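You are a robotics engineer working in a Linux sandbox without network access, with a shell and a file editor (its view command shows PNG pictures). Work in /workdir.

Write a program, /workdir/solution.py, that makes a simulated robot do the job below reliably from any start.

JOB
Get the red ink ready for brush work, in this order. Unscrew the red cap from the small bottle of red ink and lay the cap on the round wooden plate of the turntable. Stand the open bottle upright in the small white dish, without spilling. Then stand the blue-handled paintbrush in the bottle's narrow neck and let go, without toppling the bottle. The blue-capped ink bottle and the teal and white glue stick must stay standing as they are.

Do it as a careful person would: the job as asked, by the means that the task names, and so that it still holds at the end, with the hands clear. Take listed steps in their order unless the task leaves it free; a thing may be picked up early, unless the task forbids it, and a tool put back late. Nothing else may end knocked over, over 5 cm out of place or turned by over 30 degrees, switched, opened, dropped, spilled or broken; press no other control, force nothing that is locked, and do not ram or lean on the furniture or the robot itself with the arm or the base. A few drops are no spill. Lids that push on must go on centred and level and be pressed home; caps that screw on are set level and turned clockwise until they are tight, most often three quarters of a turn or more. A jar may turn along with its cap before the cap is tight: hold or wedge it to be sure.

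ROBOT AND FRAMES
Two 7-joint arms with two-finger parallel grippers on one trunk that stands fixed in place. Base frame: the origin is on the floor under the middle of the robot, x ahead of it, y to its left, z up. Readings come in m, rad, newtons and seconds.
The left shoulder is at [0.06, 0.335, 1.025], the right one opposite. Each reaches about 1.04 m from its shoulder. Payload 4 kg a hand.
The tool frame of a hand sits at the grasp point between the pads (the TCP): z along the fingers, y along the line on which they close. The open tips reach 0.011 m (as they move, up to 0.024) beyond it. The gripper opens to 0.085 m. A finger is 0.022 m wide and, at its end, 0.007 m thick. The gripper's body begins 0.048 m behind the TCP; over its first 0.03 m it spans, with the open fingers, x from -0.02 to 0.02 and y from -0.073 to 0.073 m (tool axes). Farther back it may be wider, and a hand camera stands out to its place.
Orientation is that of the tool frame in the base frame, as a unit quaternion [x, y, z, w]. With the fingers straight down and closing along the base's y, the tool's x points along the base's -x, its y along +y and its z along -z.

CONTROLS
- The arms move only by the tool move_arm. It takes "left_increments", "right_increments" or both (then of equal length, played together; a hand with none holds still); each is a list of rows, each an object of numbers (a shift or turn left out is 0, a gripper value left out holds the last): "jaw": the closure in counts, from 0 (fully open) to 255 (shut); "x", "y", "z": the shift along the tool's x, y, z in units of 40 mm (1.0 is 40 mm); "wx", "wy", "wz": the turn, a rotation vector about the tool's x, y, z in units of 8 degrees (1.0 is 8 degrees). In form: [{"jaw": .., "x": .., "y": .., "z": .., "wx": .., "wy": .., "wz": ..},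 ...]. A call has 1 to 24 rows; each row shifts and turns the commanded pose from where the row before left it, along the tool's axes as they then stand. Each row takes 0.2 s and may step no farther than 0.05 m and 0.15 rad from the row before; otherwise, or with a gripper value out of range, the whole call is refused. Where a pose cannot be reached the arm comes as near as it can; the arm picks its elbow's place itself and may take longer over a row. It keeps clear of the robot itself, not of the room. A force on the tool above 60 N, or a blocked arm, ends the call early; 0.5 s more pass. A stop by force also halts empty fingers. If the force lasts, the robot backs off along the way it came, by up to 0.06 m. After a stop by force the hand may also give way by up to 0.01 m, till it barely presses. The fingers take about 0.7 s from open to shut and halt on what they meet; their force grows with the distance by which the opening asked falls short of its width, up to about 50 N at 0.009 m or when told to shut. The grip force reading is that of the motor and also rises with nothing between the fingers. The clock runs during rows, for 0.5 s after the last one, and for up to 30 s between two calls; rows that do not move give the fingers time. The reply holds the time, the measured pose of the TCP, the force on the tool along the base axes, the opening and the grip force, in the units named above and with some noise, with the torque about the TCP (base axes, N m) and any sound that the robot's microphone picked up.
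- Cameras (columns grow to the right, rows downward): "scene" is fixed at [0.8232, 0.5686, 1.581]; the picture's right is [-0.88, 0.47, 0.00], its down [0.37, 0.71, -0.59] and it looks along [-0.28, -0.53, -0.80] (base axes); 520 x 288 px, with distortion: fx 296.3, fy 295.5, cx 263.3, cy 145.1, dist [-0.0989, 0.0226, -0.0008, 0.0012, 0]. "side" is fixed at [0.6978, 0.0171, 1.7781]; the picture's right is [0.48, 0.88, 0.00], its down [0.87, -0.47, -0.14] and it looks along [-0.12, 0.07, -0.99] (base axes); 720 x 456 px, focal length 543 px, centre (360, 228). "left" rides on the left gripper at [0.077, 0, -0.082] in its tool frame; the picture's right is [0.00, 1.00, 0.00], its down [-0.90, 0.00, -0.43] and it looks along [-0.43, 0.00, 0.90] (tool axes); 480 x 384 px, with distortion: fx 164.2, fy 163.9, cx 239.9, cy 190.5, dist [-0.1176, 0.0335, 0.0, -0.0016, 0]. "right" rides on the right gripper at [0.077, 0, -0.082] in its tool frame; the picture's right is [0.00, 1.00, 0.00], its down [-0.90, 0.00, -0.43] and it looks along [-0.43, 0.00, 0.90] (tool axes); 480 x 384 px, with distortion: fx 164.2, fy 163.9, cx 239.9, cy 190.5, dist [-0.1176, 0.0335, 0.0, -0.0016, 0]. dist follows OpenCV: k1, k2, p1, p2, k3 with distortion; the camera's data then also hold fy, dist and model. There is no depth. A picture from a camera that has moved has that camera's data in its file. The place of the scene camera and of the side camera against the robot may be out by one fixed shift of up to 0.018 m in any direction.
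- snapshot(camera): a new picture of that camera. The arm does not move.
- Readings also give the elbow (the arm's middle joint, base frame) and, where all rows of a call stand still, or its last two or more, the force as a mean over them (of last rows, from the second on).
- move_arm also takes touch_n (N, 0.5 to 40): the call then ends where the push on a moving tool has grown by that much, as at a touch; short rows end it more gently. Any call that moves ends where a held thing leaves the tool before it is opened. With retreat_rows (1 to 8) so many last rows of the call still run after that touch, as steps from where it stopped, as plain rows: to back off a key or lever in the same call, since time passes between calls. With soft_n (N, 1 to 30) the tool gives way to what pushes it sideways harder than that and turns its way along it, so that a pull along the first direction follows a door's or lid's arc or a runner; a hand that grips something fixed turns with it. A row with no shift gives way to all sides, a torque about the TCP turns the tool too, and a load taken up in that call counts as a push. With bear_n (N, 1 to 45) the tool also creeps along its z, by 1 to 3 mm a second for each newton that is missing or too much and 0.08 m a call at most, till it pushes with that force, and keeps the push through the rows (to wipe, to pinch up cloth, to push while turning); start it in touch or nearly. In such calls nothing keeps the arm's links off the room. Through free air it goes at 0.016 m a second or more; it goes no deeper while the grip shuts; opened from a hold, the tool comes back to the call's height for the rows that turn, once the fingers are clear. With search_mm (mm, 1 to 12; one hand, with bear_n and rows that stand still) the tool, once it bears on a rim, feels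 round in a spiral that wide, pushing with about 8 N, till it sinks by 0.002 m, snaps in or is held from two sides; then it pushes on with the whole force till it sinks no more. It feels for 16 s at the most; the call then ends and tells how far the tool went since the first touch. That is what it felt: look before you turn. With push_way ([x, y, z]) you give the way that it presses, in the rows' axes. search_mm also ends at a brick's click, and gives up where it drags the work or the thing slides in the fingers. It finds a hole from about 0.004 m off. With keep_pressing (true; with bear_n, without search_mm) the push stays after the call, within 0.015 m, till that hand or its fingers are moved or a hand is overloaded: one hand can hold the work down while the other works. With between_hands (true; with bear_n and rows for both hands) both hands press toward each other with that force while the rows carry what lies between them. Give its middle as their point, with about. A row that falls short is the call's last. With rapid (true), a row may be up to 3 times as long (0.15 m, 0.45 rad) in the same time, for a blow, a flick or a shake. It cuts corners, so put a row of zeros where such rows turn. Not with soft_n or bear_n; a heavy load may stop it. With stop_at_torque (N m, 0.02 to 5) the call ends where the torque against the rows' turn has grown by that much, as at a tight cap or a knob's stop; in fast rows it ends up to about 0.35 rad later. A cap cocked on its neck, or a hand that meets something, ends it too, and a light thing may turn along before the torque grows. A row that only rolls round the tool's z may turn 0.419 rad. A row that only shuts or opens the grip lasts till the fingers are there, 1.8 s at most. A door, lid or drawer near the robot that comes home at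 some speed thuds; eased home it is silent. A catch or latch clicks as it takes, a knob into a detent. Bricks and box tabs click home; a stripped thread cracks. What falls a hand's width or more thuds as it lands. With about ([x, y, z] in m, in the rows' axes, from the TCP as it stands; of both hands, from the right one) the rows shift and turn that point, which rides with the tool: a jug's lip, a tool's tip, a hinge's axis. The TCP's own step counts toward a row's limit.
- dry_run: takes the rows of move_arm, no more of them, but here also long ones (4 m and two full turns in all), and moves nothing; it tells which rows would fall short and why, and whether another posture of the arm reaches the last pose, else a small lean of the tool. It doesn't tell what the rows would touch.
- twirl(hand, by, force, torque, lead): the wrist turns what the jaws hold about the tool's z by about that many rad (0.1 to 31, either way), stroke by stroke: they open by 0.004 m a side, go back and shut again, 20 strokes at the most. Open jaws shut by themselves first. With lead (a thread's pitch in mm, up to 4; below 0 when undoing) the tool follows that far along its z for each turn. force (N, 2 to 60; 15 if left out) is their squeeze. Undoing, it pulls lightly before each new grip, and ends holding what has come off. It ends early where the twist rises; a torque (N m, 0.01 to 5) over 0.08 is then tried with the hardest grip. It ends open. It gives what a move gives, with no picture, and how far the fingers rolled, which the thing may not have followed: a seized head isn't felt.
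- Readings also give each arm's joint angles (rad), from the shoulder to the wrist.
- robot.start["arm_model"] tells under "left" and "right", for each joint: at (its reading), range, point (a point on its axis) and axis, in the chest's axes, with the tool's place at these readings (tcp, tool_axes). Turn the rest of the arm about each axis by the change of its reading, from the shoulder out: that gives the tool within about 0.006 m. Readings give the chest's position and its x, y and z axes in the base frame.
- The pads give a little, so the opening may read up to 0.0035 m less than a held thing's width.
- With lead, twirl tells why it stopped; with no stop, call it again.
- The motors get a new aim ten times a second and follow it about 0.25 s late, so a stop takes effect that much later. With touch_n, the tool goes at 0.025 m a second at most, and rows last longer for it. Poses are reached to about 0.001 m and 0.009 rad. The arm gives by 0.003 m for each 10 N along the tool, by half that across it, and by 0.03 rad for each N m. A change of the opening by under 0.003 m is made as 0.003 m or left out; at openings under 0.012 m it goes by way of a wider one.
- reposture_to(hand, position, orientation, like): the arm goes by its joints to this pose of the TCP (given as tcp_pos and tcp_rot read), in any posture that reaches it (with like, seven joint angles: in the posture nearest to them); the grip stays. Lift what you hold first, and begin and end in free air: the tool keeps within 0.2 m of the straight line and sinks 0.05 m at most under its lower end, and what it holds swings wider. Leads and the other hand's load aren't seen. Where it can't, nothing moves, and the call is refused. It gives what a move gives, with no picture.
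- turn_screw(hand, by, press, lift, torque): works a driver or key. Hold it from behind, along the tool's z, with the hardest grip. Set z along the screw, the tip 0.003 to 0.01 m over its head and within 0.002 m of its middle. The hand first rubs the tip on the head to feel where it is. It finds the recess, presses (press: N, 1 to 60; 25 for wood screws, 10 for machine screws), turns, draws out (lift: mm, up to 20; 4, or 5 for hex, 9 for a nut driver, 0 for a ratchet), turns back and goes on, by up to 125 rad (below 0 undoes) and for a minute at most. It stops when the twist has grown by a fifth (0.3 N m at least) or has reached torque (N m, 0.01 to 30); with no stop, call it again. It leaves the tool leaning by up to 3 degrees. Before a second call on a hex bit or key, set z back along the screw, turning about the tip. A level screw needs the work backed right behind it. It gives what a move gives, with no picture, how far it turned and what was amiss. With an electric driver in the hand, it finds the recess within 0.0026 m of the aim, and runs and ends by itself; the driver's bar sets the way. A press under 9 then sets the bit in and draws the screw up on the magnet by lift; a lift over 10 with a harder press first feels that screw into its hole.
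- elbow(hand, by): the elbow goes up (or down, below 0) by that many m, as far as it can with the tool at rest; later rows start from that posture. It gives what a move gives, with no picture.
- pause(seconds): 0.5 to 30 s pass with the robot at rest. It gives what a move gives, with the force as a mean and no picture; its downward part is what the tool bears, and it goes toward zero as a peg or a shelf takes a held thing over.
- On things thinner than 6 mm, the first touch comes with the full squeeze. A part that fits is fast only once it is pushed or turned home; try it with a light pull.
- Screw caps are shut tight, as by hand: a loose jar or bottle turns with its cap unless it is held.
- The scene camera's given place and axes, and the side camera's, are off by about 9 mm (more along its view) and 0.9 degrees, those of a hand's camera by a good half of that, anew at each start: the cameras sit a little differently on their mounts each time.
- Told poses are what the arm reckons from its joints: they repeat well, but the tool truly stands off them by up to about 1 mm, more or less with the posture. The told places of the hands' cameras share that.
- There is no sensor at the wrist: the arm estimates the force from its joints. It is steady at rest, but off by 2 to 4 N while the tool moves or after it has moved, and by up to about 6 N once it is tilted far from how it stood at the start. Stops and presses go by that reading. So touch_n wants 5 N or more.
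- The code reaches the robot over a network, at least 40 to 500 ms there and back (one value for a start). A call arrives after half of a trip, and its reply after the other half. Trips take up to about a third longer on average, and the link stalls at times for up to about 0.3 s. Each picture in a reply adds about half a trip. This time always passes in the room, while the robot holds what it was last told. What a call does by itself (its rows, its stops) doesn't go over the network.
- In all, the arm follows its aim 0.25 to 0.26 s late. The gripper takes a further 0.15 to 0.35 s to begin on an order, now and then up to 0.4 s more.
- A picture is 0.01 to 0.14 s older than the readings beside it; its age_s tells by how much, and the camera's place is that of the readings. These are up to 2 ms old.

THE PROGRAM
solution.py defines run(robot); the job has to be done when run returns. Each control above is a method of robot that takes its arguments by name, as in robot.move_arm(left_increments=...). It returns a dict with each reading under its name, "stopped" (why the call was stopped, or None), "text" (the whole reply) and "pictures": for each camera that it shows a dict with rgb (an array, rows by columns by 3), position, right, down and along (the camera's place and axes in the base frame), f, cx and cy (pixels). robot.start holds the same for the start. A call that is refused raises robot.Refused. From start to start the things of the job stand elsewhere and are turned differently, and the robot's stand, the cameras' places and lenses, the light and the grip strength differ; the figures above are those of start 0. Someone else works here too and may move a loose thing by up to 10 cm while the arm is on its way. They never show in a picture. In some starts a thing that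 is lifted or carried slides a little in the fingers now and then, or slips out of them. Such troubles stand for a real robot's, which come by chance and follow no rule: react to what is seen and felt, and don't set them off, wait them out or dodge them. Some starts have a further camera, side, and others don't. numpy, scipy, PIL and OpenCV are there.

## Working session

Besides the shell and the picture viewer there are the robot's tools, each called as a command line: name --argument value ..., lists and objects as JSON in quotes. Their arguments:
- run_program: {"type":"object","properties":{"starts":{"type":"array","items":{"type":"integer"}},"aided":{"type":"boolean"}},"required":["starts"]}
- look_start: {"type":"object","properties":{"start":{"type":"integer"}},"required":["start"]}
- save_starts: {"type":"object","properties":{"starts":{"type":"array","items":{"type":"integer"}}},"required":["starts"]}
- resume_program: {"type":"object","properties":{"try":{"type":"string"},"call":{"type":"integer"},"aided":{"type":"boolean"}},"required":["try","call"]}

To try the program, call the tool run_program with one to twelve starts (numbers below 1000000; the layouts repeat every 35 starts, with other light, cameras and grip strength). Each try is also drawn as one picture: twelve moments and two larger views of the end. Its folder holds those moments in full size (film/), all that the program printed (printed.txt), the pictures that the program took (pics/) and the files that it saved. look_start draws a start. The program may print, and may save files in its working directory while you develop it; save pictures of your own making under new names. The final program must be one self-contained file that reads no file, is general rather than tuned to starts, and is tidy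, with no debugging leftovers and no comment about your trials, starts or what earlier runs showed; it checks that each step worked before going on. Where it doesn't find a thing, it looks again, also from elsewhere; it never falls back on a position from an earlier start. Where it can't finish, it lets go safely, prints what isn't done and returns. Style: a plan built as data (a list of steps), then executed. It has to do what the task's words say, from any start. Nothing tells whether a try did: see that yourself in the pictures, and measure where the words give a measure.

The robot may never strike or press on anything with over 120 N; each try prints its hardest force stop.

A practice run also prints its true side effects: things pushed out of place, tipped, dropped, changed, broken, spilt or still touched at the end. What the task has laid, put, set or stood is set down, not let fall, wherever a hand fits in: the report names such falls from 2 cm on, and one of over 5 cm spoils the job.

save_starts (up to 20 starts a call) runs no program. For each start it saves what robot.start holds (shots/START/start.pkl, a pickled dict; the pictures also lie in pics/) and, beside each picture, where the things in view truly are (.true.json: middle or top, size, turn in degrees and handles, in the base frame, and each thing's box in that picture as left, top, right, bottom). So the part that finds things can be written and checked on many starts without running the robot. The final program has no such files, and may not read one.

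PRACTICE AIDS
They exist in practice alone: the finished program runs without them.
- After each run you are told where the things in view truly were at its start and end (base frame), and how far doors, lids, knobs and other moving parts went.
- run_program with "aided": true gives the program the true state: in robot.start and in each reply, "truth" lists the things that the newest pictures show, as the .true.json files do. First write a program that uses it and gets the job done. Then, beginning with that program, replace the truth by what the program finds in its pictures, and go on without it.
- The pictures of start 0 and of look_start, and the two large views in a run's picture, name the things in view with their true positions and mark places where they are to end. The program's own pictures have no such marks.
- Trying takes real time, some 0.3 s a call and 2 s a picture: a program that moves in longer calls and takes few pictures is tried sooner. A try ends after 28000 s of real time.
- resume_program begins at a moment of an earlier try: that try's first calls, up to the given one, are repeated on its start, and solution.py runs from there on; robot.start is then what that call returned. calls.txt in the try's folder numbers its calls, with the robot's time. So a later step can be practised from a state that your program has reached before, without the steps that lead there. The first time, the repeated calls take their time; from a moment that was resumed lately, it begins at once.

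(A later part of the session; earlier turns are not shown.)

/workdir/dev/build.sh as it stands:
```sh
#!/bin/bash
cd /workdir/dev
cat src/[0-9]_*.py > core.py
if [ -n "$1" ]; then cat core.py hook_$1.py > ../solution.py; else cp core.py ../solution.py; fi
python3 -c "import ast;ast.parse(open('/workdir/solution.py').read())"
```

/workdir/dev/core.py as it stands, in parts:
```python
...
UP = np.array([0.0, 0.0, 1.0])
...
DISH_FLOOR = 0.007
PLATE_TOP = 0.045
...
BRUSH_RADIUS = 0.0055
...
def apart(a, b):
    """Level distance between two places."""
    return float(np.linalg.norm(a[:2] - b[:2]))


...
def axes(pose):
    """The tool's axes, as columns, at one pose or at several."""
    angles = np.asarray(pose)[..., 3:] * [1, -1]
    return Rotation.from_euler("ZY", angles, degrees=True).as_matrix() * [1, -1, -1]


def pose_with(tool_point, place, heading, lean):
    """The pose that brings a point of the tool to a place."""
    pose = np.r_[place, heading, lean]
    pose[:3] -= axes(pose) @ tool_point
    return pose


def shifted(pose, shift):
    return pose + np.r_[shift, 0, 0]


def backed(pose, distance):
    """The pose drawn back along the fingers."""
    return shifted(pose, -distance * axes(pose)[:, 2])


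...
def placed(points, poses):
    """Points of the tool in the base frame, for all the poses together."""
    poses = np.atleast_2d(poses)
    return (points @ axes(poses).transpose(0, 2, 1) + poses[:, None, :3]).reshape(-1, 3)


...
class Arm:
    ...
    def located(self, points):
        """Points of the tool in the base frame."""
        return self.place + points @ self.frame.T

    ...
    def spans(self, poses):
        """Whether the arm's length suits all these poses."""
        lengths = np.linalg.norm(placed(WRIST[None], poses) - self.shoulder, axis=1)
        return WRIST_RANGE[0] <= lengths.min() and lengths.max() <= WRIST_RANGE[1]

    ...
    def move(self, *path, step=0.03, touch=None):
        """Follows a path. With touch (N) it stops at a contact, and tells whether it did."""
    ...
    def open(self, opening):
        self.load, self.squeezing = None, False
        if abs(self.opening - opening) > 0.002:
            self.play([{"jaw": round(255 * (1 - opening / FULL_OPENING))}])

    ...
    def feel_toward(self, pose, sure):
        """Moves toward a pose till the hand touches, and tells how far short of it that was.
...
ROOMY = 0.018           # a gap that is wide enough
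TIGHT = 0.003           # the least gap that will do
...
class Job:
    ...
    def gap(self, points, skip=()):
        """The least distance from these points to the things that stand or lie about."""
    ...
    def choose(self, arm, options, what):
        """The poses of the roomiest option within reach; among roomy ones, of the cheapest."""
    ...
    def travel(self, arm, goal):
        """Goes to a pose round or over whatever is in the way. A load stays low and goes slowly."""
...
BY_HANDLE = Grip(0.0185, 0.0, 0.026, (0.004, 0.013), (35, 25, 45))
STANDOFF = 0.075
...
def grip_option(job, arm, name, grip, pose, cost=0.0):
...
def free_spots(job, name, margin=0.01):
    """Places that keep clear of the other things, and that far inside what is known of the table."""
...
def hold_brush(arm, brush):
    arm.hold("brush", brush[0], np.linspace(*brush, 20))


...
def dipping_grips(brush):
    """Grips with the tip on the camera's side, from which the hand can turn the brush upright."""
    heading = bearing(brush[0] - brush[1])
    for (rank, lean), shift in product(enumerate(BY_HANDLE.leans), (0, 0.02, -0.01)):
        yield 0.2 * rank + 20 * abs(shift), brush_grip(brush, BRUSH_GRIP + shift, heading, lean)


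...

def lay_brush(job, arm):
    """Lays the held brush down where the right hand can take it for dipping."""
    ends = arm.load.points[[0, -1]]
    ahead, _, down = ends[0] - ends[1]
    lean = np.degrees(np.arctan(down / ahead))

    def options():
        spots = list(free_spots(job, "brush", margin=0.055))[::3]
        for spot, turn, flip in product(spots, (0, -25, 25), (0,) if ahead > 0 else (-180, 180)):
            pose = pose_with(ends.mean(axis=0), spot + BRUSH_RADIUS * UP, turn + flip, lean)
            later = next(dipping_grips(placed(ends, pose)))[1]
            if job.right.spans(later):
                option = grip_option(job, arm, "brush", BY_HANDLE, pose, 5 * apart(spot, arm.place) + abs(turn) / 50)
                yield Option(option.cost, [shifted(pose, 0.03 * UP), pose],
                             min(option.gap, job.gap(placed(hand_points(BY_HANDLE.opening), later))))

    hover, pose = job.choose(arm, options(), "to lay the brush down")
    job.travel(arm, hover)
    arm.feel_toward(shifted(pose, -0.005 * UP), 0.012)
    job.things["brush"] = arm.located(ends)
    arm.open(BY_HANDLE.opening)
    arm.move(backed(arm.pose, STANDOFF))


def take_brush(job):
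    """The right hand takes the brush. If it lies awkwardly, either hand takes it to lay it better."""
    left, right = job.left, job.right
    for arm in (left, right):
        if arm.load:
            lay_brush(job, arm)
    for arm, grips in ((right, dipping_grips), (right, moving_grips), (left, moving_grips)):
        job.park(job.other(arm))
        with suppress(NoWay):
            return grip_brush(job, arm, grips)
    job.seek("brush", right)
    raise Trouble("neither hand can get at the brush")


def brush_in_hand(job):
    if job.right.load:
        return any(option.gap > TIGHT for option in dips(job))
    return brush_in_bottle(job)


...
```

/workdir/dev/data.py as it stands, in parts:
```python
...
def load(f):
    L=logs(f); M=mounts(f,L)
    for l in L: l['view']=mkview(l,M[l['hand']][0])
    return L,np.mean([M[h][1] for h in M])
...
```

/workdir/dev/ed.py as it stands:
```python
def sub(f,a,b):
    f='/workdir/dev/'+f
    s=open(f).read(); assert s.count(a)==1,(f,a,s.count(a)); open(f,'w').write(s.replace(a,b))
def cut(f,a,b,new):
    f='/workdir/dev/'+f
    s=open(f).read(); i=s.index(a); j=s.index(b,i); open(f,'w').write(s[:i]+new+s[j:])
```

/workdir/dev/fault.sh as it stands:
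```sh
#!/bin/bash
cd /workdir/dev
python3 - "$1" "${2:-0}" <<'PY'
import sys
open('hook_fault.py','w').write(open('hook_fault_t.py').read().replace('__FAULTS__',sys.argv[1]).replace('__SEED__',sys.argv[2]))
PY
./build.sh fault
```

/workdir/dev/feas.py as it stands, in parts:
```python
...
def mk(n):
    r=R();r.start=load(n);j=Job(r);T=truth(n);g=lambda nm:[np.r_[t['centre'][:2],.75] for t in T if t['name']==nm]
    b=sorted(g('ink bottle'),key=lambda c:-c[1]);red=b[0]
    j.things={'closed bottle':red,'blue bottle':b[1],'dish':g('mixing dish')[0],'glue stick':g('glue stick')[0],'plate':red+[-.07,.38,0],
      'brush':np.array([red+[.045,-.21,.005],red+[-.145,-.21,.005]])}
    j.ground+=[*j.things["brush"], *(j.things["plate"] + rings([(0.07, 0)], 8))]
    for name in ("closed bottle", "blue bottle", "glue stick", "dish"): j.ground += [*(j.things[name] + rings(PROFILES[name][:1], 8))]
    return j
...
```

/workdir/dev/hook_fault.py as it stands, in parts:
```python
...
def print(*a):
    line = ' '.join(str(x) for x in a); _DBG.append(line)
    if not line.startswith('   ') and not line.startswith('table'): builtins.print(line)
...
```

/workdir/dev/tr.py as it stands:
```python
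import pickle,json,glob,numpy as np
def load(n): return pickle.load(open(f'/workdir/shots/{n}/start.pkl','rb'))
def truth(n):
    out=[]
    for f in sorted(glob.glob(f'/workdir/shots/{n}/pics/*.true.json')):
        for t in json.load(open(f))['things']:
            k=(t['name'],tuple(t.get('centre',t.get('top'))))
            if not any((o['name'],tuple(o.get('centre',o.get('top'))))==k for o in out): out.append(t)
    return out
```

run_program --starts '[45,46,49,51,52,53,54,55]' --aided true

```text
start 45: the program ran to its end; ended at 404 s after 248 calls; force stops 0; side effects: none; picture: runs/022_start45/film.png
truly, at the start (base frame, m): ink bottle middle [0.72, 0.0, 0.778], turned -90.0 degrees; turntable top [0.65, 0.38, 0.795], turned -90.0 degrees; mixing dish middle [0.634, -0.003, 0.765], turned 6.0 degrees; ink brush middle [0.67, -0.21, 0.755], turned -90.0 degrees; ink bottle middle [0.76, -0.11, 0.778], turned -90.0 degrees; glue stick middle [0.656, 0.152, 0.798], turned 51.0 degrees; turntable plate middle [0.65, 0.38, 0.788], turned to -0.0 degrees (shut 0.0, open 360.0); ink bottle cap middle [0.72, 0.0, 0.803], turned -90.0 degrees; ink bottle cap middle [0.76, -0.11, 0.803], turned -90.0 degrees
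truly, at the end (base frame, m): ink bottle middle [0.634, -0.004, 0.785], turned -95.0 degrees; turntable top [0.65, 0.38, 0.795], turned -91.0 degrees; mixing dish middle [0.634, -0.003, 0.765], turned 6.0 degrees; ink brush middle [0.651, 0.005, 0.849], turned -171.0 degrees; ink bottle middle [0.76, -0.11, 0.778], turned -90.0 degrees; glue stick middle [0.656, 0.152, 0.798], turned 51.0 degrees; ink bottle cap middle [0.653, 0.383, 0.801], turned -107.0 degrees; turntable plate middle [0.65, 0.38, 0.788], turned to -0.6 degrees (shut 0.0, open 360.0)
truly, parts that move: turntable plate turns from 0 (shut) to 360 (open) degrees: -0 at the start, -0.6 to -0 on the way, -0.6 at the end
INJECT drop brush 23 of 38 [ 0.63  -0.103  0.967]
While trying to stand the brush in the bottle's neck: the brush slipped out of the right hand.
The job is done.

start 46: the program ran to its end; ended at 352 s after 247 calls; force stops 0; side effects: none; picture: runs/022_start46/film.png
truly, at the start (base frame, m): ink bottle middle [0.67, -0.05, 0.778], turned -90.0 degrees; turntable top [0.6, 0.33, 0.795], turned -90.0 degrees; mixing dish middle [0.601, 0.036, 0.765], turned 80.0 degrees; ink brush middle [0.62, -0.26, 0.755], turned -90.0 degrees; ink bottle middle [0.71, -0.16, 0.778], turned -90.0 degrees; glue stick middle [0.502, 0.14, 0.798], turned -94.0 degrees; turntable plate middle [0.6, 0.33, 0.788], turned to -0.0 degrees (shut 0.0, open 360.0); model turntable middle [0.6, 0.33, 0.765], turned -90.0 degrees; ink bottle cap middle [0.67, -0.05, 0.803], turned -90.0 degrees; ink bottle cap middle [0.71, -0.16, 0.803], turned -90.0 degrees
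truly, at the end (base frame, m): ink bottle middle [0.601, 0.035, 0.785], turned -96.0 degrees; turntable top [0.6, 0.33, 0.795], turned -90.0 degrees; mixing dish middle [0.601, 0.036, 0.765], turned 80.0 degrees; ink brush middle [0.618, 0.041, 0.849], turned 113.0 degrees; ink bottle middle [0.71, -0.16, 0.778], turned -90.0 degrees; glue stick middle [0.502, 0.14, 0.798], turned -94.0 degrees; ink bottle cap middle [0.601, 0.333, 0.801], turned -54.0 degrees; turntable plate middle [0.6, 0.33, 0.788], turned to -0.0 degrees (shut 0.0, open 360.0); ink bottle cap middle [0.71, -0.16, 0.803], turned -90.0 degrees
truly, parts that move: turntable plate turns from 0 (shut) to 360 (open) degrees: -0 at the start, -0 to -0 on the way, -0 at the end
INJECT drop brush 18 of 26 [ 0.59  -0.037  0.924]
While trying to stand the brush in the bottle's neck: the brush slipped out of the right hand.
The job is done.

start 49: the program ran to its end; ended at 395 s after 245 calls; force stops 0; side effects: none; picture: runs/022_start49/film.png
truly, at the start (base frame, m): ink bottle middle [0.72, -0.1, 0.778], turned -90.0 degrees; turntable top [0.65, 0.28, 0.795], turned -90.0 degrees; mixing dish middle [0.595, 0.018, 0.765], turned 44.0 degrees; ink brush middle [0.67, -0.31, 0.755], turned -90.0 degrees; ink bottle middle [0.76, -0.21, 0.778], turned -90.0 degrees; glue stick middle [0.775, 0.191, 0.798], turned 164.0 degrees; turntable plate middle [0.65, 0.28, 0.788], turned to -0.0 degrees (shut 0.0, open 360.0); model turntable middle [0.65, 0.28, 0.765], turned -90.0 degrees; ink bottle cap middle [0.72, -0.1, 0.803], turned -90.0 degrees; ink bottle cap middle [0.76, -0.21, 0.803], turned -90.0 degrees
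truly, at the end (base frame, m): ink bottle middle [0.593, 0.019, 0.785], turned -92.0 degrees; turntable top [0.65, 0.28, 0.795], turned -91.0 degrees; mixing dish middle [0.595, 0.019, 0.765], turned 44.0 degrees; ink brush middle [0.608, 0.03, 0.849], turned 148.0 degrees; ink bottle middle [0.76, -0.21, 0.778], turned -90.0 degrees; glue stick middle [0.775, 0.191, 0.798], turned 164.0 degrees; ink bottle cap middle [0.651, 0.283, 0.801], turned -61.0 degrees; turntable plate middle [0.65, 0.28, 0.788], turned to -0.8 degrees (shut 0.0, open 360.0); ink bottle cap middle [0.76, -0.21, 0.803], turned -90.0 degrees
truly, parts that move: turntable plate turns from 0 (shut) to 360 (open) degrees: -0 at the start, -0.8 to -0 on the way, -0.8 at the end
While trying to stand the open bottle in the dish: the open bottle slipped out of the left hand.
INJECT drop brush 18 of 26 [ 0.596 -0.062  0.931]
While trying to stand the brush in the bottle's neck: the brush slipped out of the right hand.
The job is done.

start 51: the program ran to its end; ended at 338 s after 239 calls; force stops 0; side effects: none; picture: runs/022_start51/film.png
truly, at the start (base frame, m): ink bottle middle [0.72, 0.0, 0.778], turned -90.0 degrees; turntable top [0.65, 0.38, 0.795], turned -90.0 degrees; mixing dish middle [0.58, 0.231, 0.765], turned 92.0 degrees; ink brush middle [0.67, -0.21, 0.755], turned -90.0 degrees; ink bottle middle [0.76, -0.11, 0.778], turned -90.0 degrees; glue stick middle [0.774, 0.411, 0.798], turned -48.0 degrees; ink bottle cap middle [0.72, 0.0, 0.803], turned -90.0 degrees; ink bottle cap middle [0.76, -0.11, 0.803], turned -90.0 degrees; turntable plate middle [0.65, 0.38, 0.788], turned to -0.0 degrees (shut 0.0, open 360.0); model turntable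 middle [0.65, 0.38, 0.765], turned -90.0 degrees
truly, at the end (base frame, m): ink bottle middle [0.58, 0.23, 0.785], turned -69.0 degrees; turntable top [0.65, 0.38, 0.795], turned -90.0 degrees; mixing dish middle [0.58, 0.231, 0.765], turned 92.0 degrees; ink brush middle [0.596, 0.24, 0.849], turned -176.0 degrees; ink bottle middle [0.76, -0.11, 0.778], turned -90.0 degrees; glue stick middle [0.774, 0.411, 0.798], turned -48.0 degrees; ink bottle cap middle [0.651, 0.382, 0.801], turned -81.0 degrees; turntable plate middle [0.65, 0.38, 0.788], turned to -0.0 degrees (shut 0.0, open 360.0)
truly, parts that move: turntable plate turns from 0 (shut) to 360 (open) degrees: -0 at the start, -0 to -0 on the way, -0 at the end
INJECT drop brush 8 of 32 [ 0.616 -0.075  0.859]
While trying to stand the brush in the bottle's neck: the brush slipped out of the right hand.
The job is done.

start 52: the program ran to its end; ended at 334 s after 226 calls; force stops 0; side effects: none; picture: runs/022_start52/film.png
truly, at the start (base frame, m): ink bottle middle [0.72, -0.1, 0.778], turned -90.0 degrees; turntable top [0.65, 0.28, 0.795], turned -90.0 degrees; mixing dish middle [0.593, 0.095, 0.765], turned -113.0 degrees; ink brush middle [0.67, -0.31, 0.755], turned -90.0 degrees; ink bottle middle [0.76, -0.21, 0.778], turned -90.0 degrees; glue stick middle [0.761, 0.349, 0.798], turned -147.0 degrees; turntable plate middle [0.65, 0.28, 0.788], turned to -0.0 degrees (shut 0.0, open 360.0); model turntable middle [0.65, 0.28, 0.765], turned -90.0 degrees; ink bottle cap middle [0.76, -0.21, 0.803], turned -90.0 degrees; ink bottle cap middle [0.72, -0.1, 0.803], turned -90.0 degrees
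truly, at the end (base frame, m): ink bottle middle [0.593, 0.094, 0.785], turned -91.0 degrees; turntable top [0.65, 0.28, 0.795], turned -90.0 degrees; mixing dish middle [0.593, 0.095, 0.765], turned -113.0 degrees; ink brush middle [0.61, 0.104, 0.849], turned 137.0 degrees; ink bottle middle [0.76, -0.21, 0.778], turned -90.0 degrees; glue stick middle [0.761, 0.349, 0.798], turned -147.0 degrees; ink bottle cap middle [0.65, 0.28, 0.801], turned -46.0 degrees; turntable plate middle [0.65, 0.28, 0.788], turned to -0.0 degrees (shut 0.0, open 360.0); ink bottle cap middle [0.76, -0.21, 0.803], turned -90.0 degrees
truly, parts that move: turntable plate turns from 0 (shut) to 360 (open) degrees: -0 at the start, -0 to -0 on the way, -0 at the end
INJECT drop brush 2 of 30 [ 0.63  -0.259  0.828]
While trying to stand the brush in the bottle's neck: the brush slipped out of the right hand.
The job is done.

start 53: the program ran to its end; ended at 281 s after 204 calls; force stops 0; side effects: brush blue is still touched; picture: runs/022_start53/film.png
truly, at the start (base frame, m): ink bottle middle [0.72, -0.05, 0.778], turned -90.0 degrees; turntable top [0.65, 0.33, 0.795], turned -90.0 degrees; mixing dish middle [0.663, 0.081, 0.765], turned 7.0 degrees; ink brush middle [0.67, -0.26, 0.755], turned -90.0 degrees; ink bottle middle [0.76, -0.16, 0.778], turned -90.0 degrees; glue stick middle [0.74, 0.198, 0.798], turned 38.0 degrees; turntable plate middle [0.65, 0.33, 0.788], turned to -0.0 degrees (shut 0.0, open 360.0); model turntable middle [0.65, 0.33, 0.765], turned -90.0 degrees; ink bottle cap middle [0.72, -0.05, 0.803], turned -90.0 degrees
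truly, at the end (base frame, m): ink bottle middle [0.663, 0.079, 0.785], turned -92.0 degrees; turntable top [0.65, 0.33, 0.795], turned -90.0 degrees; mixing dish middle [0.663, 0.081, 0.765], turned 7.0 degrees; ink brush middle [0.729, 0.059, 0.785], turned 172.0 degrees; ink bottle middle [0.76, -0.16, 0.778], turned -90.0 degrees; glue stick middle [0.74, 0.198, 0.798], turned 38.0 degrees; ink bottle cap middle [0.76, -0.16, 0.803], turned -90.0 degrees; graphite pencil middle [0.966, -0.073, 0.754], turned -2.0 degrees; dip pen middle [0.965, -0.127, 0.754], turned 95.0 degrees; ink bottle cap middle [0.651, 0.331, 0.801], turned -31.0 degrees; turntable plate middle [0.65, 0.33, 0.788], turned to 0.2 degrees (shut 0.0, open 360.0); ink brush middle [0.975, -0.184, 0.754], turned -95.0 degrees; drawing sheet middle [1.0, 0.196, 0.75], its own corners [[0.852, 0.401, 0.75], [0.85, -0.009, 0.758], [1.148, -0.01, 0.754], [1.148, 0.41, 0.754]], 100% lying open; ruler middle [0.96, -0.255, 0.751], turned 2.0 degrees
truly, parts that move: turntable plate turns from 0 (shut) to 360 (open) degrees: -0 at the start, -0 to 0.2 on the way, 0.2 at the end
INJECT drop brush 21 of 26 [0.649 0.035 0.949]
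While trying to stand the brush in the bottle's neck: the brush slipped out of the right hand.
While trying to take up the brush: the right hand has no room or no reach to lay the brush down.
While trying to take up the brush: the right hand has no room or no reach to lay the brush down.
While trying to take up the brush: the right hand has no room or no reach to lay the brush down.
While trying to take up the brush: the right hand has no room or no reach to lay the brush down.
While trying to take up the brush: the right hand has no room or no reach to lay the brush down.
While trying to take up the brush: the right hand has no room or no reach to lay the brush down.
While trying to take up the brush: the right hand has no room or no reach to lay the brush down.
While trying to take up the brush: the right hand has no room or no reach to lay the brush down.
While trying to take up the brush: the right hand has no room or no reach to lay the brush down.
While trying to take up the brush: the right hand has no room or no reach to lay the brush down.
While trying to free the right hand: the right hand has no room or no reach to lay the brush down.
Not done: take up the brush; stand the brush in the bottle's neck; draw the hands back and check the work.

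start 54: the program ran to its end; ended at 338 s after 241 calls; force stops 0; side effects: none; picture: runs/022_start54/film.png
truly, at the start (base frame, m): ink bottle middle [0.72, -0.1, 0.778], turned -90.0 degrees; turntable top [0.65, 0.28, 0.795], turned -90.0 degrees; mixing dish middle [0.68, 0.021, 0.765], turned -23.0 degrees; ink brush middle [0.67, -0.31, 0.755], turned -90.0 degrees; ink bottle middle [0.76, -0.21, 0.778], turned -90.0 degrees; glue stick middle [0.61, 0.108, 0.798], turned 166.0 degrees; ink bottle cap middle [0.76, -0.21, 0.803], turned -90.0 degrees; ink bottle cap middle [0.72, -0.1, 0.803], turned -90.0 degrees; turntable plate middle [0.65, 0.28, 0.788], turned to -0.0 degrees (shut 0.0, open 360.0); model turntable middle [0.65, 0.28, 0.765], turned -90.0 degrees
truly, at the end (base frame, m): ink bottle middle [0.679, 0.019, 0.785], turned -83.0 degrees; turntable top [0.65, 0.28, 0.795], turned -91.0 degrees; mixing dish middle [0.68, 0.021, 0.765], turned -23.0 degrees; ink brush middle [0.695, 0.03, 0.849], turned -171.0 degrees; ink bottle middle [0.76, -0.21, 0.778], turned -90.0 degrees; glue stick middle [0.61, 0.108, 0.798], turned 166.0 degrees; ink bottle cap middle [0.653, 0.285, 0.801], turned -37.0 degrees; turntable plate middle [0.65, 0.28, 0.788], turned to -0.8 degrees (shut 0.0, open 360.0); ink bottle cap middle [0.76, -0.21, 0.803], turned -90.0 degrees
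truly, parts that move: turntable plate turns from 0 (shut) to 360 (open) degrees: -0 at the start, -0.8 to -0 on the way, -0.8 at the end
INJECT drop brush 13 of 26 [ 0.657 -0.124  0.899]
While trying to stand the brush in the bottle's neck: the brush slipped out of the right hand.
The job is done.

start 55: the program ran to its end; ended at 404 s after 231 calls; force stops 0; side effects: none; picture: runs/022_start55/film.png
truly, at the start (base frame, m): ink bottle middle [0.72, -0.1, 0.778], turned -90.0 degrees; turntable top [0.65, 0.28, 0.795], turned -90.0 degrees; mixing dish middle [0.773, -0.005, 0.765], turned -60.0 degrees; ink brush middle [0.67, -0.31, 0.755], turned -90.0 degrees; ink bottle middle [0.76, -0.21, 0.778], turned -90.0 degrees; glue stick middle [0.614, 0.044, 0.798], turned -57.0 degrees; ink bottle cap middle [0.72, -0.1, 0.803], turned -90.0 degrees; ink bottle cap middle [0.76, -0.21, 0.803], turned -90.0 degrees; turntable plate middle [0.65, 0.28, 0.788], turned to -0.0 degrees (shut 0.0, open 360.0); model turntable middle [0.65, 0.28, 0.765], turned -90.0 degrees
truly, at the end (base frame, m): ink bottle middle [0.775, -0.007, 0.785], turned -103.0 degrees; turntable top [0.65, 0.28, 0.795], turned -90.0 degrees; mixing dish middle [0.773, -0.005, 0.765], turned -60.0 degrees; ink brush middle [0.789, 0.005, 0.849], turned -169.0 degrees; ink bottle middle [0.76, -0.21, 0.778], turned -90.0 degrees; glue stick middle [0.614, 0.044, 0.798], turned -57.0 degrees; ink bottle cap middle [0.652, 0.283, 0.801], turned -59.0 degrees; turntable plate middle [0.65, 0.28, 0.788], turned to -0.0 degrees (shut 0.0, open 360.0); model turntable middle [0.65, 0.28, 0.765], turned -90.0 degrees; ink bottle cap middle [0.76, -0.21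, 0.803], turned -90.0 degrees
truly, parts that move: turntable plate turns from 0 (shut) to 360 (open) degrees: -0 at the start, -0 to -0 on the way, -0 at the end
INJECT drop brush 1 of 26 [ 0.65  -0.279  0.825]
While trying to stand the brush in the bottle's neck: the brush slipped out of the right hand.
The job is done.
```

```bash
cd /workdir; grep -v "note.*refresh" runs/022_start53/debug.txt | tail -40 | cut -c1-220; for s in 45 46 49; do echo == $s; grep -A30 INJECT runs/022_start$s/debug.txt | grep -E "shut|stop|While" | cut -c1-200; done
```

```text
   shut left 0.0312 [ 0.655  -0.019   0.8227  9.7558  0.    ] [ 1.   1.1 -1.8] 161.4
   shut left 0.0312 [ 0.6561 -0.0192  0.8227 10.4407  0.    ] [-0.4  2.6 -0.5] 171.5
   T 16 set_down<lay_cap<attempt<attempt cap [0.651, 0.331, 0.821] -31.0 0
   note 16 set_down<lay_cap<attempt<attempt plate seen upd err [ 0.7  0.7 -0.9] 
   stop left move<_move2<feel_toward<set_down<lay_cap<attempt<attempt [0.6509 0.3304 0.8186] [0.4 1.2 0.7] stopped in row 10 (left hand): TOUCH
   T 17 stays<set_down<lay_cap<attempt<attempt cap [0.651, 0.331, 0.801] -31.0 0
   note 17 stays<set_down<lay_cap<attempt<attempt cap seen upd err [-0.3 -1.1 -0.4] 
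   note 18 seek<stand_bottle<attempt<attempt dish seen upd err [-0.4  0.4 -0.9] 
   note 19 stays<as_planned<close_in<take<pick_up<stand_bottl open bottle seen upd err [-0.4 -0.  -0.9] 
   note 20 stays<as_planned<close_in<take<pick_up<stand_bottl open bottle seen upd err [-0.4  0.8 -0.9] 
   shut left 0.0405 [  0.6521  -0.0118   0.7851 -60.3734  20.133 ] [0.  0.6 1.5] 215.9
   T 21 set_down<stand_bottle<attempt<attempt red [0.663, 0.08, 0.817] -92.0 0
   note 21 set_down<stand_bottle<attempt<attempt dish seen upd err [-0.  -1.2 -0.9] 
   stop left move<_move2<feel_toward<set_down<stand_bottle<attempt<attemp [0.6599 0.0857 0.7923] [-0.6  0.3  2. ] stopped in row 14 (left hand): TOUCH
   T 22 stays<set_down<stand_bottle<attempt<atte red [0.663, 0.079, 0.785] -92.0 0
   note 22 stays<set_down<stand_bottle<attempt<attempt open bottle seen upd err [-0.4  0.4 -0.9] 
   note 23 stays<as_planned<close_in<grip_brush<take_brush<at brush seen upd err [ 0.2 -0.  -0.4] 
   note 24 stays<as_planned<close_in<grip_brush<take_brush<at brush seen upd err [ 0.3 -0.6 -0.4] 
   stop right move<_move2<feel_toward<grip_brush<take_brush<attempt<attemp [ 0.6356 -0.2622  0.7757] [2.5 0.2 0.9] stopped in row 7 (right hand): TOUCH
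   shut right 0.0084 [ 0.6355 -0.2622  0.7769  3.5552 35.0519] [ 2.4 -0.2  0.8] 246.1
INJECT drop brush 21 of 26 [0.649 0.035 0.949]
While trying to stand the brush in the bottle's neck: the brush slipped out of the right hand.
   T 25 watch<search_views<seek<regroup<attempt< brush [0.729, 0.058, 0.755] 174.0 91
   note 25 seek<regroup<attempt<attempt brush seen upd err [-0.1  2.1 -0.4] 
   note 26 stays<as_planned<close_in<grip_brush<take_brush<at brush seen upd err [ 1.7  9.4 -0.4] BAD
   note 27 stays<as_planned<close_in<grip_brush<take_brush<at brush seen upd err [ 1.8 11.1 -0.4] BAD
   stop right move<_move2<feel_toward<grip_brush<take_brush<attempt<attemp [0.7197 0.0007 0.7758] [ 1.  -0.2  1.3] stopped in row 8 (right hand): TOUCH
   shut right 0.0087 [  0.7193   0.0008   0.7768 -99.3553 -15.0156] [ 1.7 -0.4 -0.2] 279.7
While trying to take up the brush: the right hand has no room or no reach to lay the brush down.
While trying to take up the brush: the right hand has no room or no reach to lay the brush down.
While trying to take up the brush: the right hand has no room or no reach to lay the brush down.
While trying to take up the brush: the right hand has no room or no reach to lay the brush down.
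While trying to take up the brush: the right hand has no room or no reach to lay the brush down.
While trying to take up the brush: the right hand has no room or no reach to lay the brush down.
While trying to take up the brush: the right hand has no room or no reach to lay the brush down.
While trying to take up the brush: the right hand has no room or no reach to lay the brush down.
While trying to take up the brush: the right hand has no room or no reach to lay the brush down.
While trying to take up the brush: the right hand has no room or no reach to lay the brush down.
While trying to free the right hand: the right hand has no room or no reach to lay the brush down.
Not done: take up the brush; stand the brush in the bottle's neck; draw the hands back and check the work.
== 45
While trying to stand the brush in the bottle's neck: the brush slipped out of the right hand.
   stop right move<_move2<feel_toward<grip_brush<take_brush<attempt<attemp [0.5553 0.0389 0.7732] [-1.5 -0.8  2.2] stopped in row 9 (right hand): TOUCH
   shut right 0.0061 [  0.555    0.039    0.7743 -64.8374  -0.1843] [-0.9 -0.9  0.3] 328.0
   stop right move<_move2<feel_toward<lay_brush<take_brush<attempt<attempt [0.5489 0.0854 0.774 ] [-1.   0.7  3.2] stopped in row 12 (right hand): TOUCH
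   stop right move<_move2<feel_toward<grip_brush<take_brush<attempt<attemp [0.601  0.0846 0.775 ] [-2.1  0.8  0.6] stopped in row 8 (right hand): TOUCH
   shut right 0.0084 [ 0.6005  0.0851  0.776  -0.5064 35.0572] [-1.2  0.3 -1.4] 353.7
   stop right move<_move2<feel_toward<stand_brush<attempt<attempt [ 0.619  -0.0118  0.8875] [0.4 0.7 0.6] stopped in row 5 (right hand): TOUCH
== 46
While trying to stand the brush in the bottle's neck: the brush slipped out of the right hand.
   stop right move<_move2<feel_toward<grip_brush<take_brush<attempt<attemp [ 0.6432 -0.0508  0.7758] [ 0.1 -2.3  1.2] stopped in row 7 (right hand): TOUCH
   shut right 0.0091 [   0.6428   -0.0513    0.7772 -123.9799  -15.0022] [ 0.6  1.  -1.6] 286.3
   stop right move<_move2<feel_toward<lay_brush<take_brush<attempt<attempt [ 0.634  -0.102   0.7762] [-0.2  0.3  0.8] stopped in row 12 (right hand): TOUCH
   stop right move<_move2<feel_toward<grip_brush<take_brush<attempt<attemp [ 0.5461 -0.0611  0.7758] [-0.1 -0.1  0.5] stopped in row 7 (right hand): TOUCH
   shut right 0.0079 [  0.5462  -0.0611   0.7771 -24.2379  34.8962] [-1.2  0.7 -1.2] 311.3
   stop right move<_move2<feel_toward<stand_brush<attempt<attempt [0.5859 0.0286 0.8964] [-2.2 -0.7 -2.3] stopped in row 6 (right hand): TOUCH
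== 49
While trying to stand the brush in the bottle's neck: the brush slipped out of the right hand.
   stop right move<_move2<feel_toward<grip_brush<take_brush<attempt<attemp [ 0.6607 -0.0607  0.7743] [1.2 0.5 3.2] stopped in row 9 (right hand): TOUCH
   shut right 0.0104 [  0.6606  -0.0606   0.7752 -90.081   -0.    ] [-0.6  0.9  1. ] 320.3
   stop right move<_move2<feel_toward<lay_brush<take_brush<attempt<attempt [ 0.703  -0.1252  0.7751] [-0.6  1.   1.8] stopped in row 12 (right hand): TOUCH
   stop right move<_move2<feel_toward<grip_brush<take_brush<attempt<attemp [ 0.6429 -0.1264  0.7764] [ 0.4 -0.6  2.2] stopped in row 6 (right hand): TOUCH
   shut right 0.0083 [ 0.6422 -0.1269  0.7771 -0.1094 34.8037] [ 1.7 -0.8  2.8] 347.6
   stop right move<_move2<feel_toward<stand_brush<attempt<attempt [0.5776 0.011  0.8938] [ 2.6 -1.1  3.2] stopped in row 4 (right hand): TOUCH
```

View /workdir/runs/022_start53/film.png

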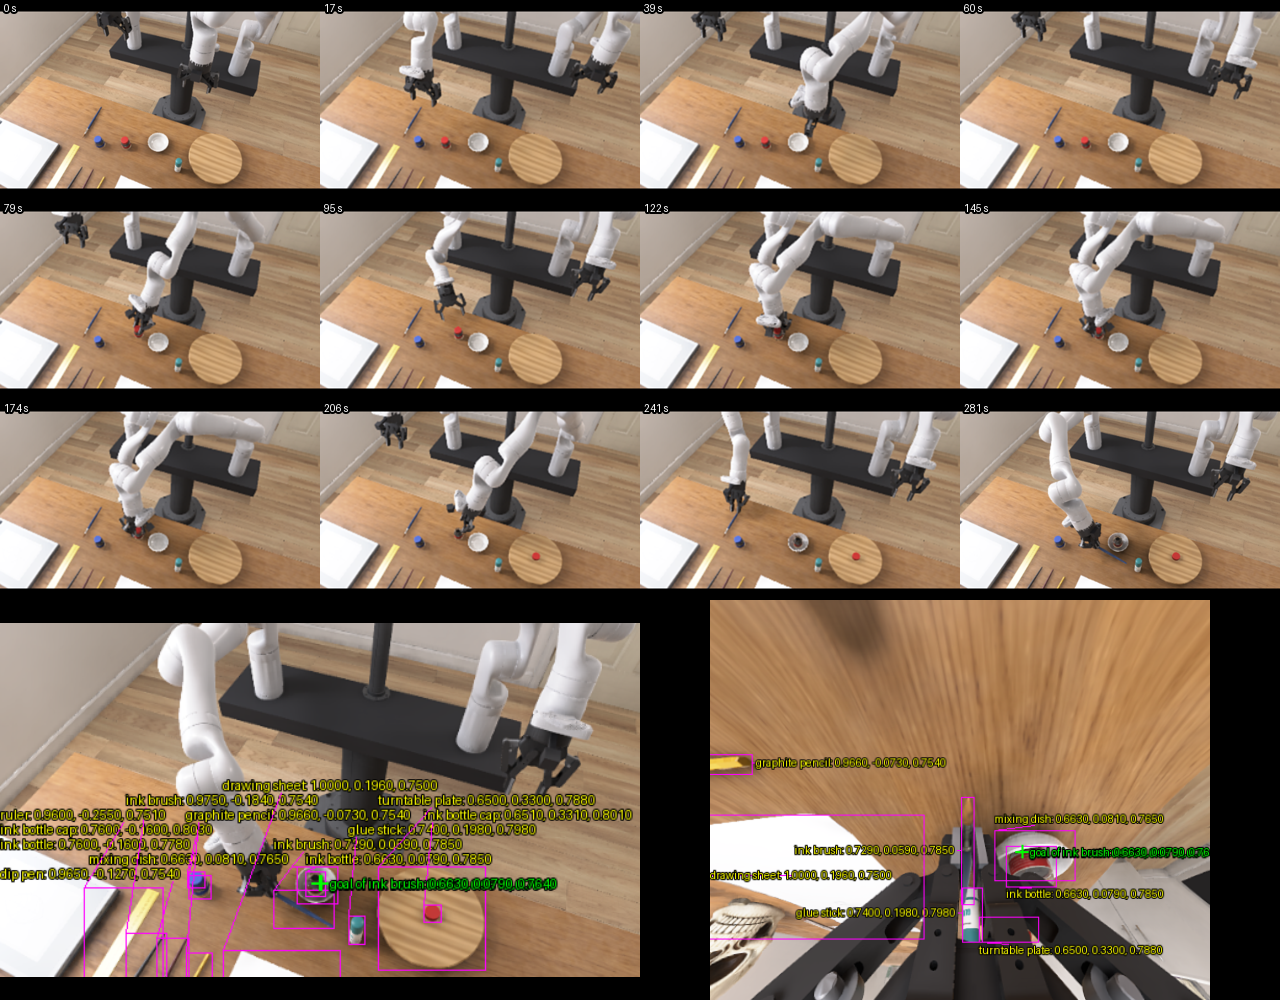

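```bash
cd /workdir/dev; cat feas.py; cat data.py | head -60; ls
```

```text
import sys,time; sys.path.insert(0,'dev')
from core import *
import core
from tr import load,truth
class R:
    Refused=RuntimeError
    def dry_run(s,**k): return {'text':'every row is in reach'}
core.table_height=lambda *a:.75
def mk(n):
    r=R();r.start=load(n);j=Job(r);T=truth(n);g=lambda nm:[np.r_[t['centre'][:2],.75] for t in T if t['name']==nm]
    b=sorted(g('ink bottle'),key=lambda c:-c[1]);red=b[0]
    j.things={'closed bottle':red,'blue bottle':b[1],'dish':g('mixing dish')[0],'glue stick':g('glue stick')[0],'plate':red+[-.07,.38,0],
      'brush':np.array([red+[.045,-.21,.005],red+[-.145,-.21,.005]])}
    j.ground+=[*j.things["brush"], *(j.things["plate"] + rings([(0.07, 0)], 8))]
    for name in ("closed bottle", "blue bottle", "glue stick", "dish"): j.ground += [*(j.things[name] + rings(PROFILES[name][:1], 8))]
    return j
if __name__=='__main__':
  for n in range(35):
    j=mk(n);t=time.time()
    try:
        s=work_spot(j);o=min(holds(j,s),key=lambda o:o.cost-200*min(o.gap,ROOMY))
        print(n,s.round(3)[:2],o.poses[1][3],round(o.gap,3),round(time.time()-t,1),end=' | ')
    except Trouble as e: print(n,e)
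import sys; sys.path.insert(0,'/workdir/dev')
from core import *; from logs import logs; import glob,pickle,os
np.set_printoptions(suppress=True,precision=4,linewidth=200)
CENTRE={'red':.028,'blue':.028,'cap':.0065,'dish':.015,'plate':.038,'glue stick':.048}
KEY={'closed bottle':'red','open bottle':'red','blue bottle':'blue','cap':'cap','dish':'dish','plate':'plate','glue stick':'glue stick','brush':'brush'}
def pose_of(l):
    x,y,z=l['frame'].T; return np.r_[l['place'],bearing(y)+90,np.degrees(np.arctan2(x[2],-z[2]))]
def mkview(l,camera=Camera()):
    v=View(l['pic'],camera); v.rgb=l['pic']['rgb']
    for part in hand_parts(round(1000*l['opening'])): v.cover(l['place']+part@l['frame'].T)
    if l['load'] and l['load'][0]!='brush': v.cover(l['place']+l['load'][3]@l['frame'].T)
    pose,op,ld=l['other']
    for part in hand_parts(round(1000*op)): v.cover(placed(part,pose))
    return v
def mounts(f,L):
    c=f.replace('log.pkl','mount.pkl')
    if os.path.exists(c): return {h:(Camera(*m[0]),m[1]) for h,m in pickle.load(open(c,'rb')).items()}
    M={}
    for h in('right','left'):
        P=[l for l in L if l['hand']==h and 'survey' in l['who']][:5]
        M[h]=calibrate([mkview(l) for l in P],np.array([pose_of(l) for l in P]),.77)
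    pickle.dump({h:(tuple(m[0]),m[1]) for h,m in M.items()},open(c,'wb')); return M
def load(f):
    L=logs(f); M=mounts(f,L)
    for l in L: l['view']=mkview(l,M[l['hand']][0])
    return L,np.mean([M[h][1] for h in M])
def true(l,name):
    t=l['ids'].get(KEY[name])
    if t is None: return None
    c=np.array(t['centre'])
    if name!='brush': return c-UP*CENTRE[KEY[name]]
    a=np.radians(t['yaw']+90+2.9);d=np.array([np.cos(a),np.sin(a),0]); return np.array([c+.095*d,c-.095*d])
FILES=[f for f in sorted(glob.glob('/workdir/runs/0*/log.pkl')) if int(f[14:17])>=17]
a.png
build.sh
c2.py
c3.py
c4.py
calib.py
cam.py
core.py
crops.py
data.py
e1.pkl
e1.py
e10.pkl
e10.py
e11.py
e12.py
e13.py
e14.py
e2.py
e3.py
e4.py
e5.py
e6.py
e7.py
e8.py
e9.py
ed.py
fault.sh
feas.py
feas2.py
hook_aided.py
hook_fault.py
hook_fault_t.py
hook_log.py
hook_tmp.py
kin.py
lib0.py
logs.py
mounts.pkl
replay.py
s1.png
s2.png
s3.png
sheet.py
src
src_aided_backup
src_v2
stats.py
stats2.py
t1.py
t1b.py
t2.py
t3.py
tr.py
```

```bash
cd /workdir/dev; python3 - <<'E'
from ed import *
cut('src/5_steps.py','def lay_brush(job, arm):','def take_brush(job):','''def lay_options(job, arm):
    """Ways to lay the held brush down, best those after which the right hand can take it for dipping."""
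    ends = arm.load.points[[0, -1]]
    ahead, _, down = ends[0] - ends[1]
    lean = np.degrees(np.arctan(down / ahead))
    for spot, heading in product(list(free_spots(job, "brush", margin=0.055))[::4], range(-210, 121, 30)):
        pose = pose_with(ends.mean(axis=0), spot + BRUSH_RADIUS * UP, arm.side * -heading, lean)
        _, later = next(dipping_grips(placed(ends, pose)))
        if arm.spans(pose):
            poses = [shifted(pose, 0.03 * UP), pose]
            handy = abs(later[3]) < 65 and grip_option(job, job.right, "brush", BY_HANDLE, later).gap > 0.01
            cost = 5 * apart(spot, arm.place) + abs(later[3]) / 60 + (0 if handy else 5)
            yield grip_option(job, arm, "brush", BY_HANDLE, pose, cost)._replace(poses=poses)


def lay_brush(job, arm):
    hover, pose = job.choose(arm, lay_options(job, arm), "to lay the brush down")
    job.travel(arm, hover)
    arm.feel_toward(shifted(pose, -0.005 * UP), 0.012)
    job.things["brush"] = arm.located(arm.load.points[[0, -1]])
    arm.open(BY_HANDLE.opening)
    arm.move(backed(arm.pose, STANDOFF))


''')
E
cat ed.py; ./build.sh; grep -n "def take_brush" -B3 core.py
cat > feas3.py <<'E'
# Monte Carlo: brush dropped anywhere near the carry path; how many moves till a dipping grip?
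import sys,time; sys.path.insert(0,'dev')
from feas import *
from collections import Counter
np.set_printoptions(suppress=True,precision=3)
def setpose(arm,pose):
    arm.readings[arm.name+'_tcp_pos']=pose[:3].copy(); arm.readings[arm.name+'_tcp_rot']=Rotation.from_matrix(axes(pose)).as_quat(); arm.heading=pose[3]
def best(O):
    O=sorted([o for o in O if o.gap>TIGHT],key=lambda o:o.cost-200*min(o.gap,ROOMY)); return O[0] if O else None
rng=np.random.default_rng(int(sys.argv[1])); C=Counter()
for n in range(35):
  for k in range(3):
    j=mk(n); j.things.pop('closed bottle'); j.things['open bottle']=j.things['dish']+DISH_FLOOR*UP; j.things['cap']=j.things['plate']+PLATE_TOP*UP
    b0=j.things['brush'].mean(0)
    while True:
        m=b0+(j.things['dish']-b0)*rng.uniform(.3,1.1)+rng.normal(0,.05,3); m[2]=.7555; a=rng.uniform(0,6.283); d=np.array([np.cos(a),np.sin(a),0])
        b=np.array([m+.095*d,m-.095*d])
        if j.gap(np.linspace(*b,20),skip=['brush'])>0.003: break
    j.things['brush']=b; log=[]; t=time.time()
    for it in range(4):
        for arm,g in ((j.right,dipping_grips),(j.right,moving_grips),(j.left,moving_grips)):
            o=best(grip_option(j,arm,'brush',BY_HANDLE,p,c) for c,p in g(j.things['brush']) if g is moving_grips or -150<p[3]<60)
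            if o: break
        if not o: log.append('NOGRIP'); break
        setpose(arm,o.poses[1]); hold_brush(arm,j.things['brush']); arm.readings[arm.name+'_grip_width']=.008
        log.append(f'{arm.name[0]}{g.__name__[0]}')
        if arm is j.right and brush_in_hand(j): log.append('OK'); break
        o=best(lay_options(j,arm))
        if not o: log.append('NOLAY'); break
        j.things['brush']=placed(arm.load.points[[0,-1]],o.poses[1]); arm.load=None
    C[' '.join(log)]+=1
    if log[-1]!='OK' or len(log)>3: print(n,log,b.round(3).tolist(),j.things['dish'],round(time.time()-t,1),flush=True)
print(C)
E
cd /workdir; time timeout 550 python3 dev/feas3.py 0
```

```text
def sub(f,a,b):
    f='/workdir/dev/'+f
    s=open(f).read(); assert s.count(a)==1,(f,a,s.count(a)); open(f,'w').write(s.replace(a,b))
def cut(f,a,b,new):
    f='/workdir/dev/'+f
    s=open(f).read(); i=s.index(a); j=s.index(b,i); open(f,'w').write(s[:i]+new+s[j:])
1377-    arm.move(backed(arm.pose, STANDOFF))
1378-
1379-
1380:def take_brush(job):
5 ['lm', 'rm', 'rd', 'OK'] [[0.791, -0.025, 0.756], [0.897, -0.183, 0.756]] [0.784 0.047 0.75 ] 0.5
7 ['NOGRIP'] [[0.907, 0.017, 0.756], [0.809, -0.146, 0.756]] [0.768 0.209 0.75 ] 0.0
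Counter({'rm rd OK': 73, 'rd OK': 24, 'lm rd OK': 5, 'lm rm rd OK': 1, 'NOGRIP': 1, 'rm OK': 1})
real	0m33.841s
user	0m33.597s
sys	0m0.307s
```

```bash
cd /workdir/dev; python3 - <<'E'
from ed import *
sub('src/5_steps.py','range(-210, 121, 30)):','range(-180, 181, 30)):')
sub('src/5_steps.py','spot + BRUSH_RADIUS * UP, arm.side * -heading, lean)','spot + BRUSH_RADIUS * UP, heading, lean)')
E
./fault.sh "{'drop brush':.5,'move closed':.3,'move open':.3,'move dish':.3,'move brush':.4,'move both':.4,'drop cap':.3,'drop open bottle':.3,'drop closed bottle':.3}" 0
```

```text
(no output)
```

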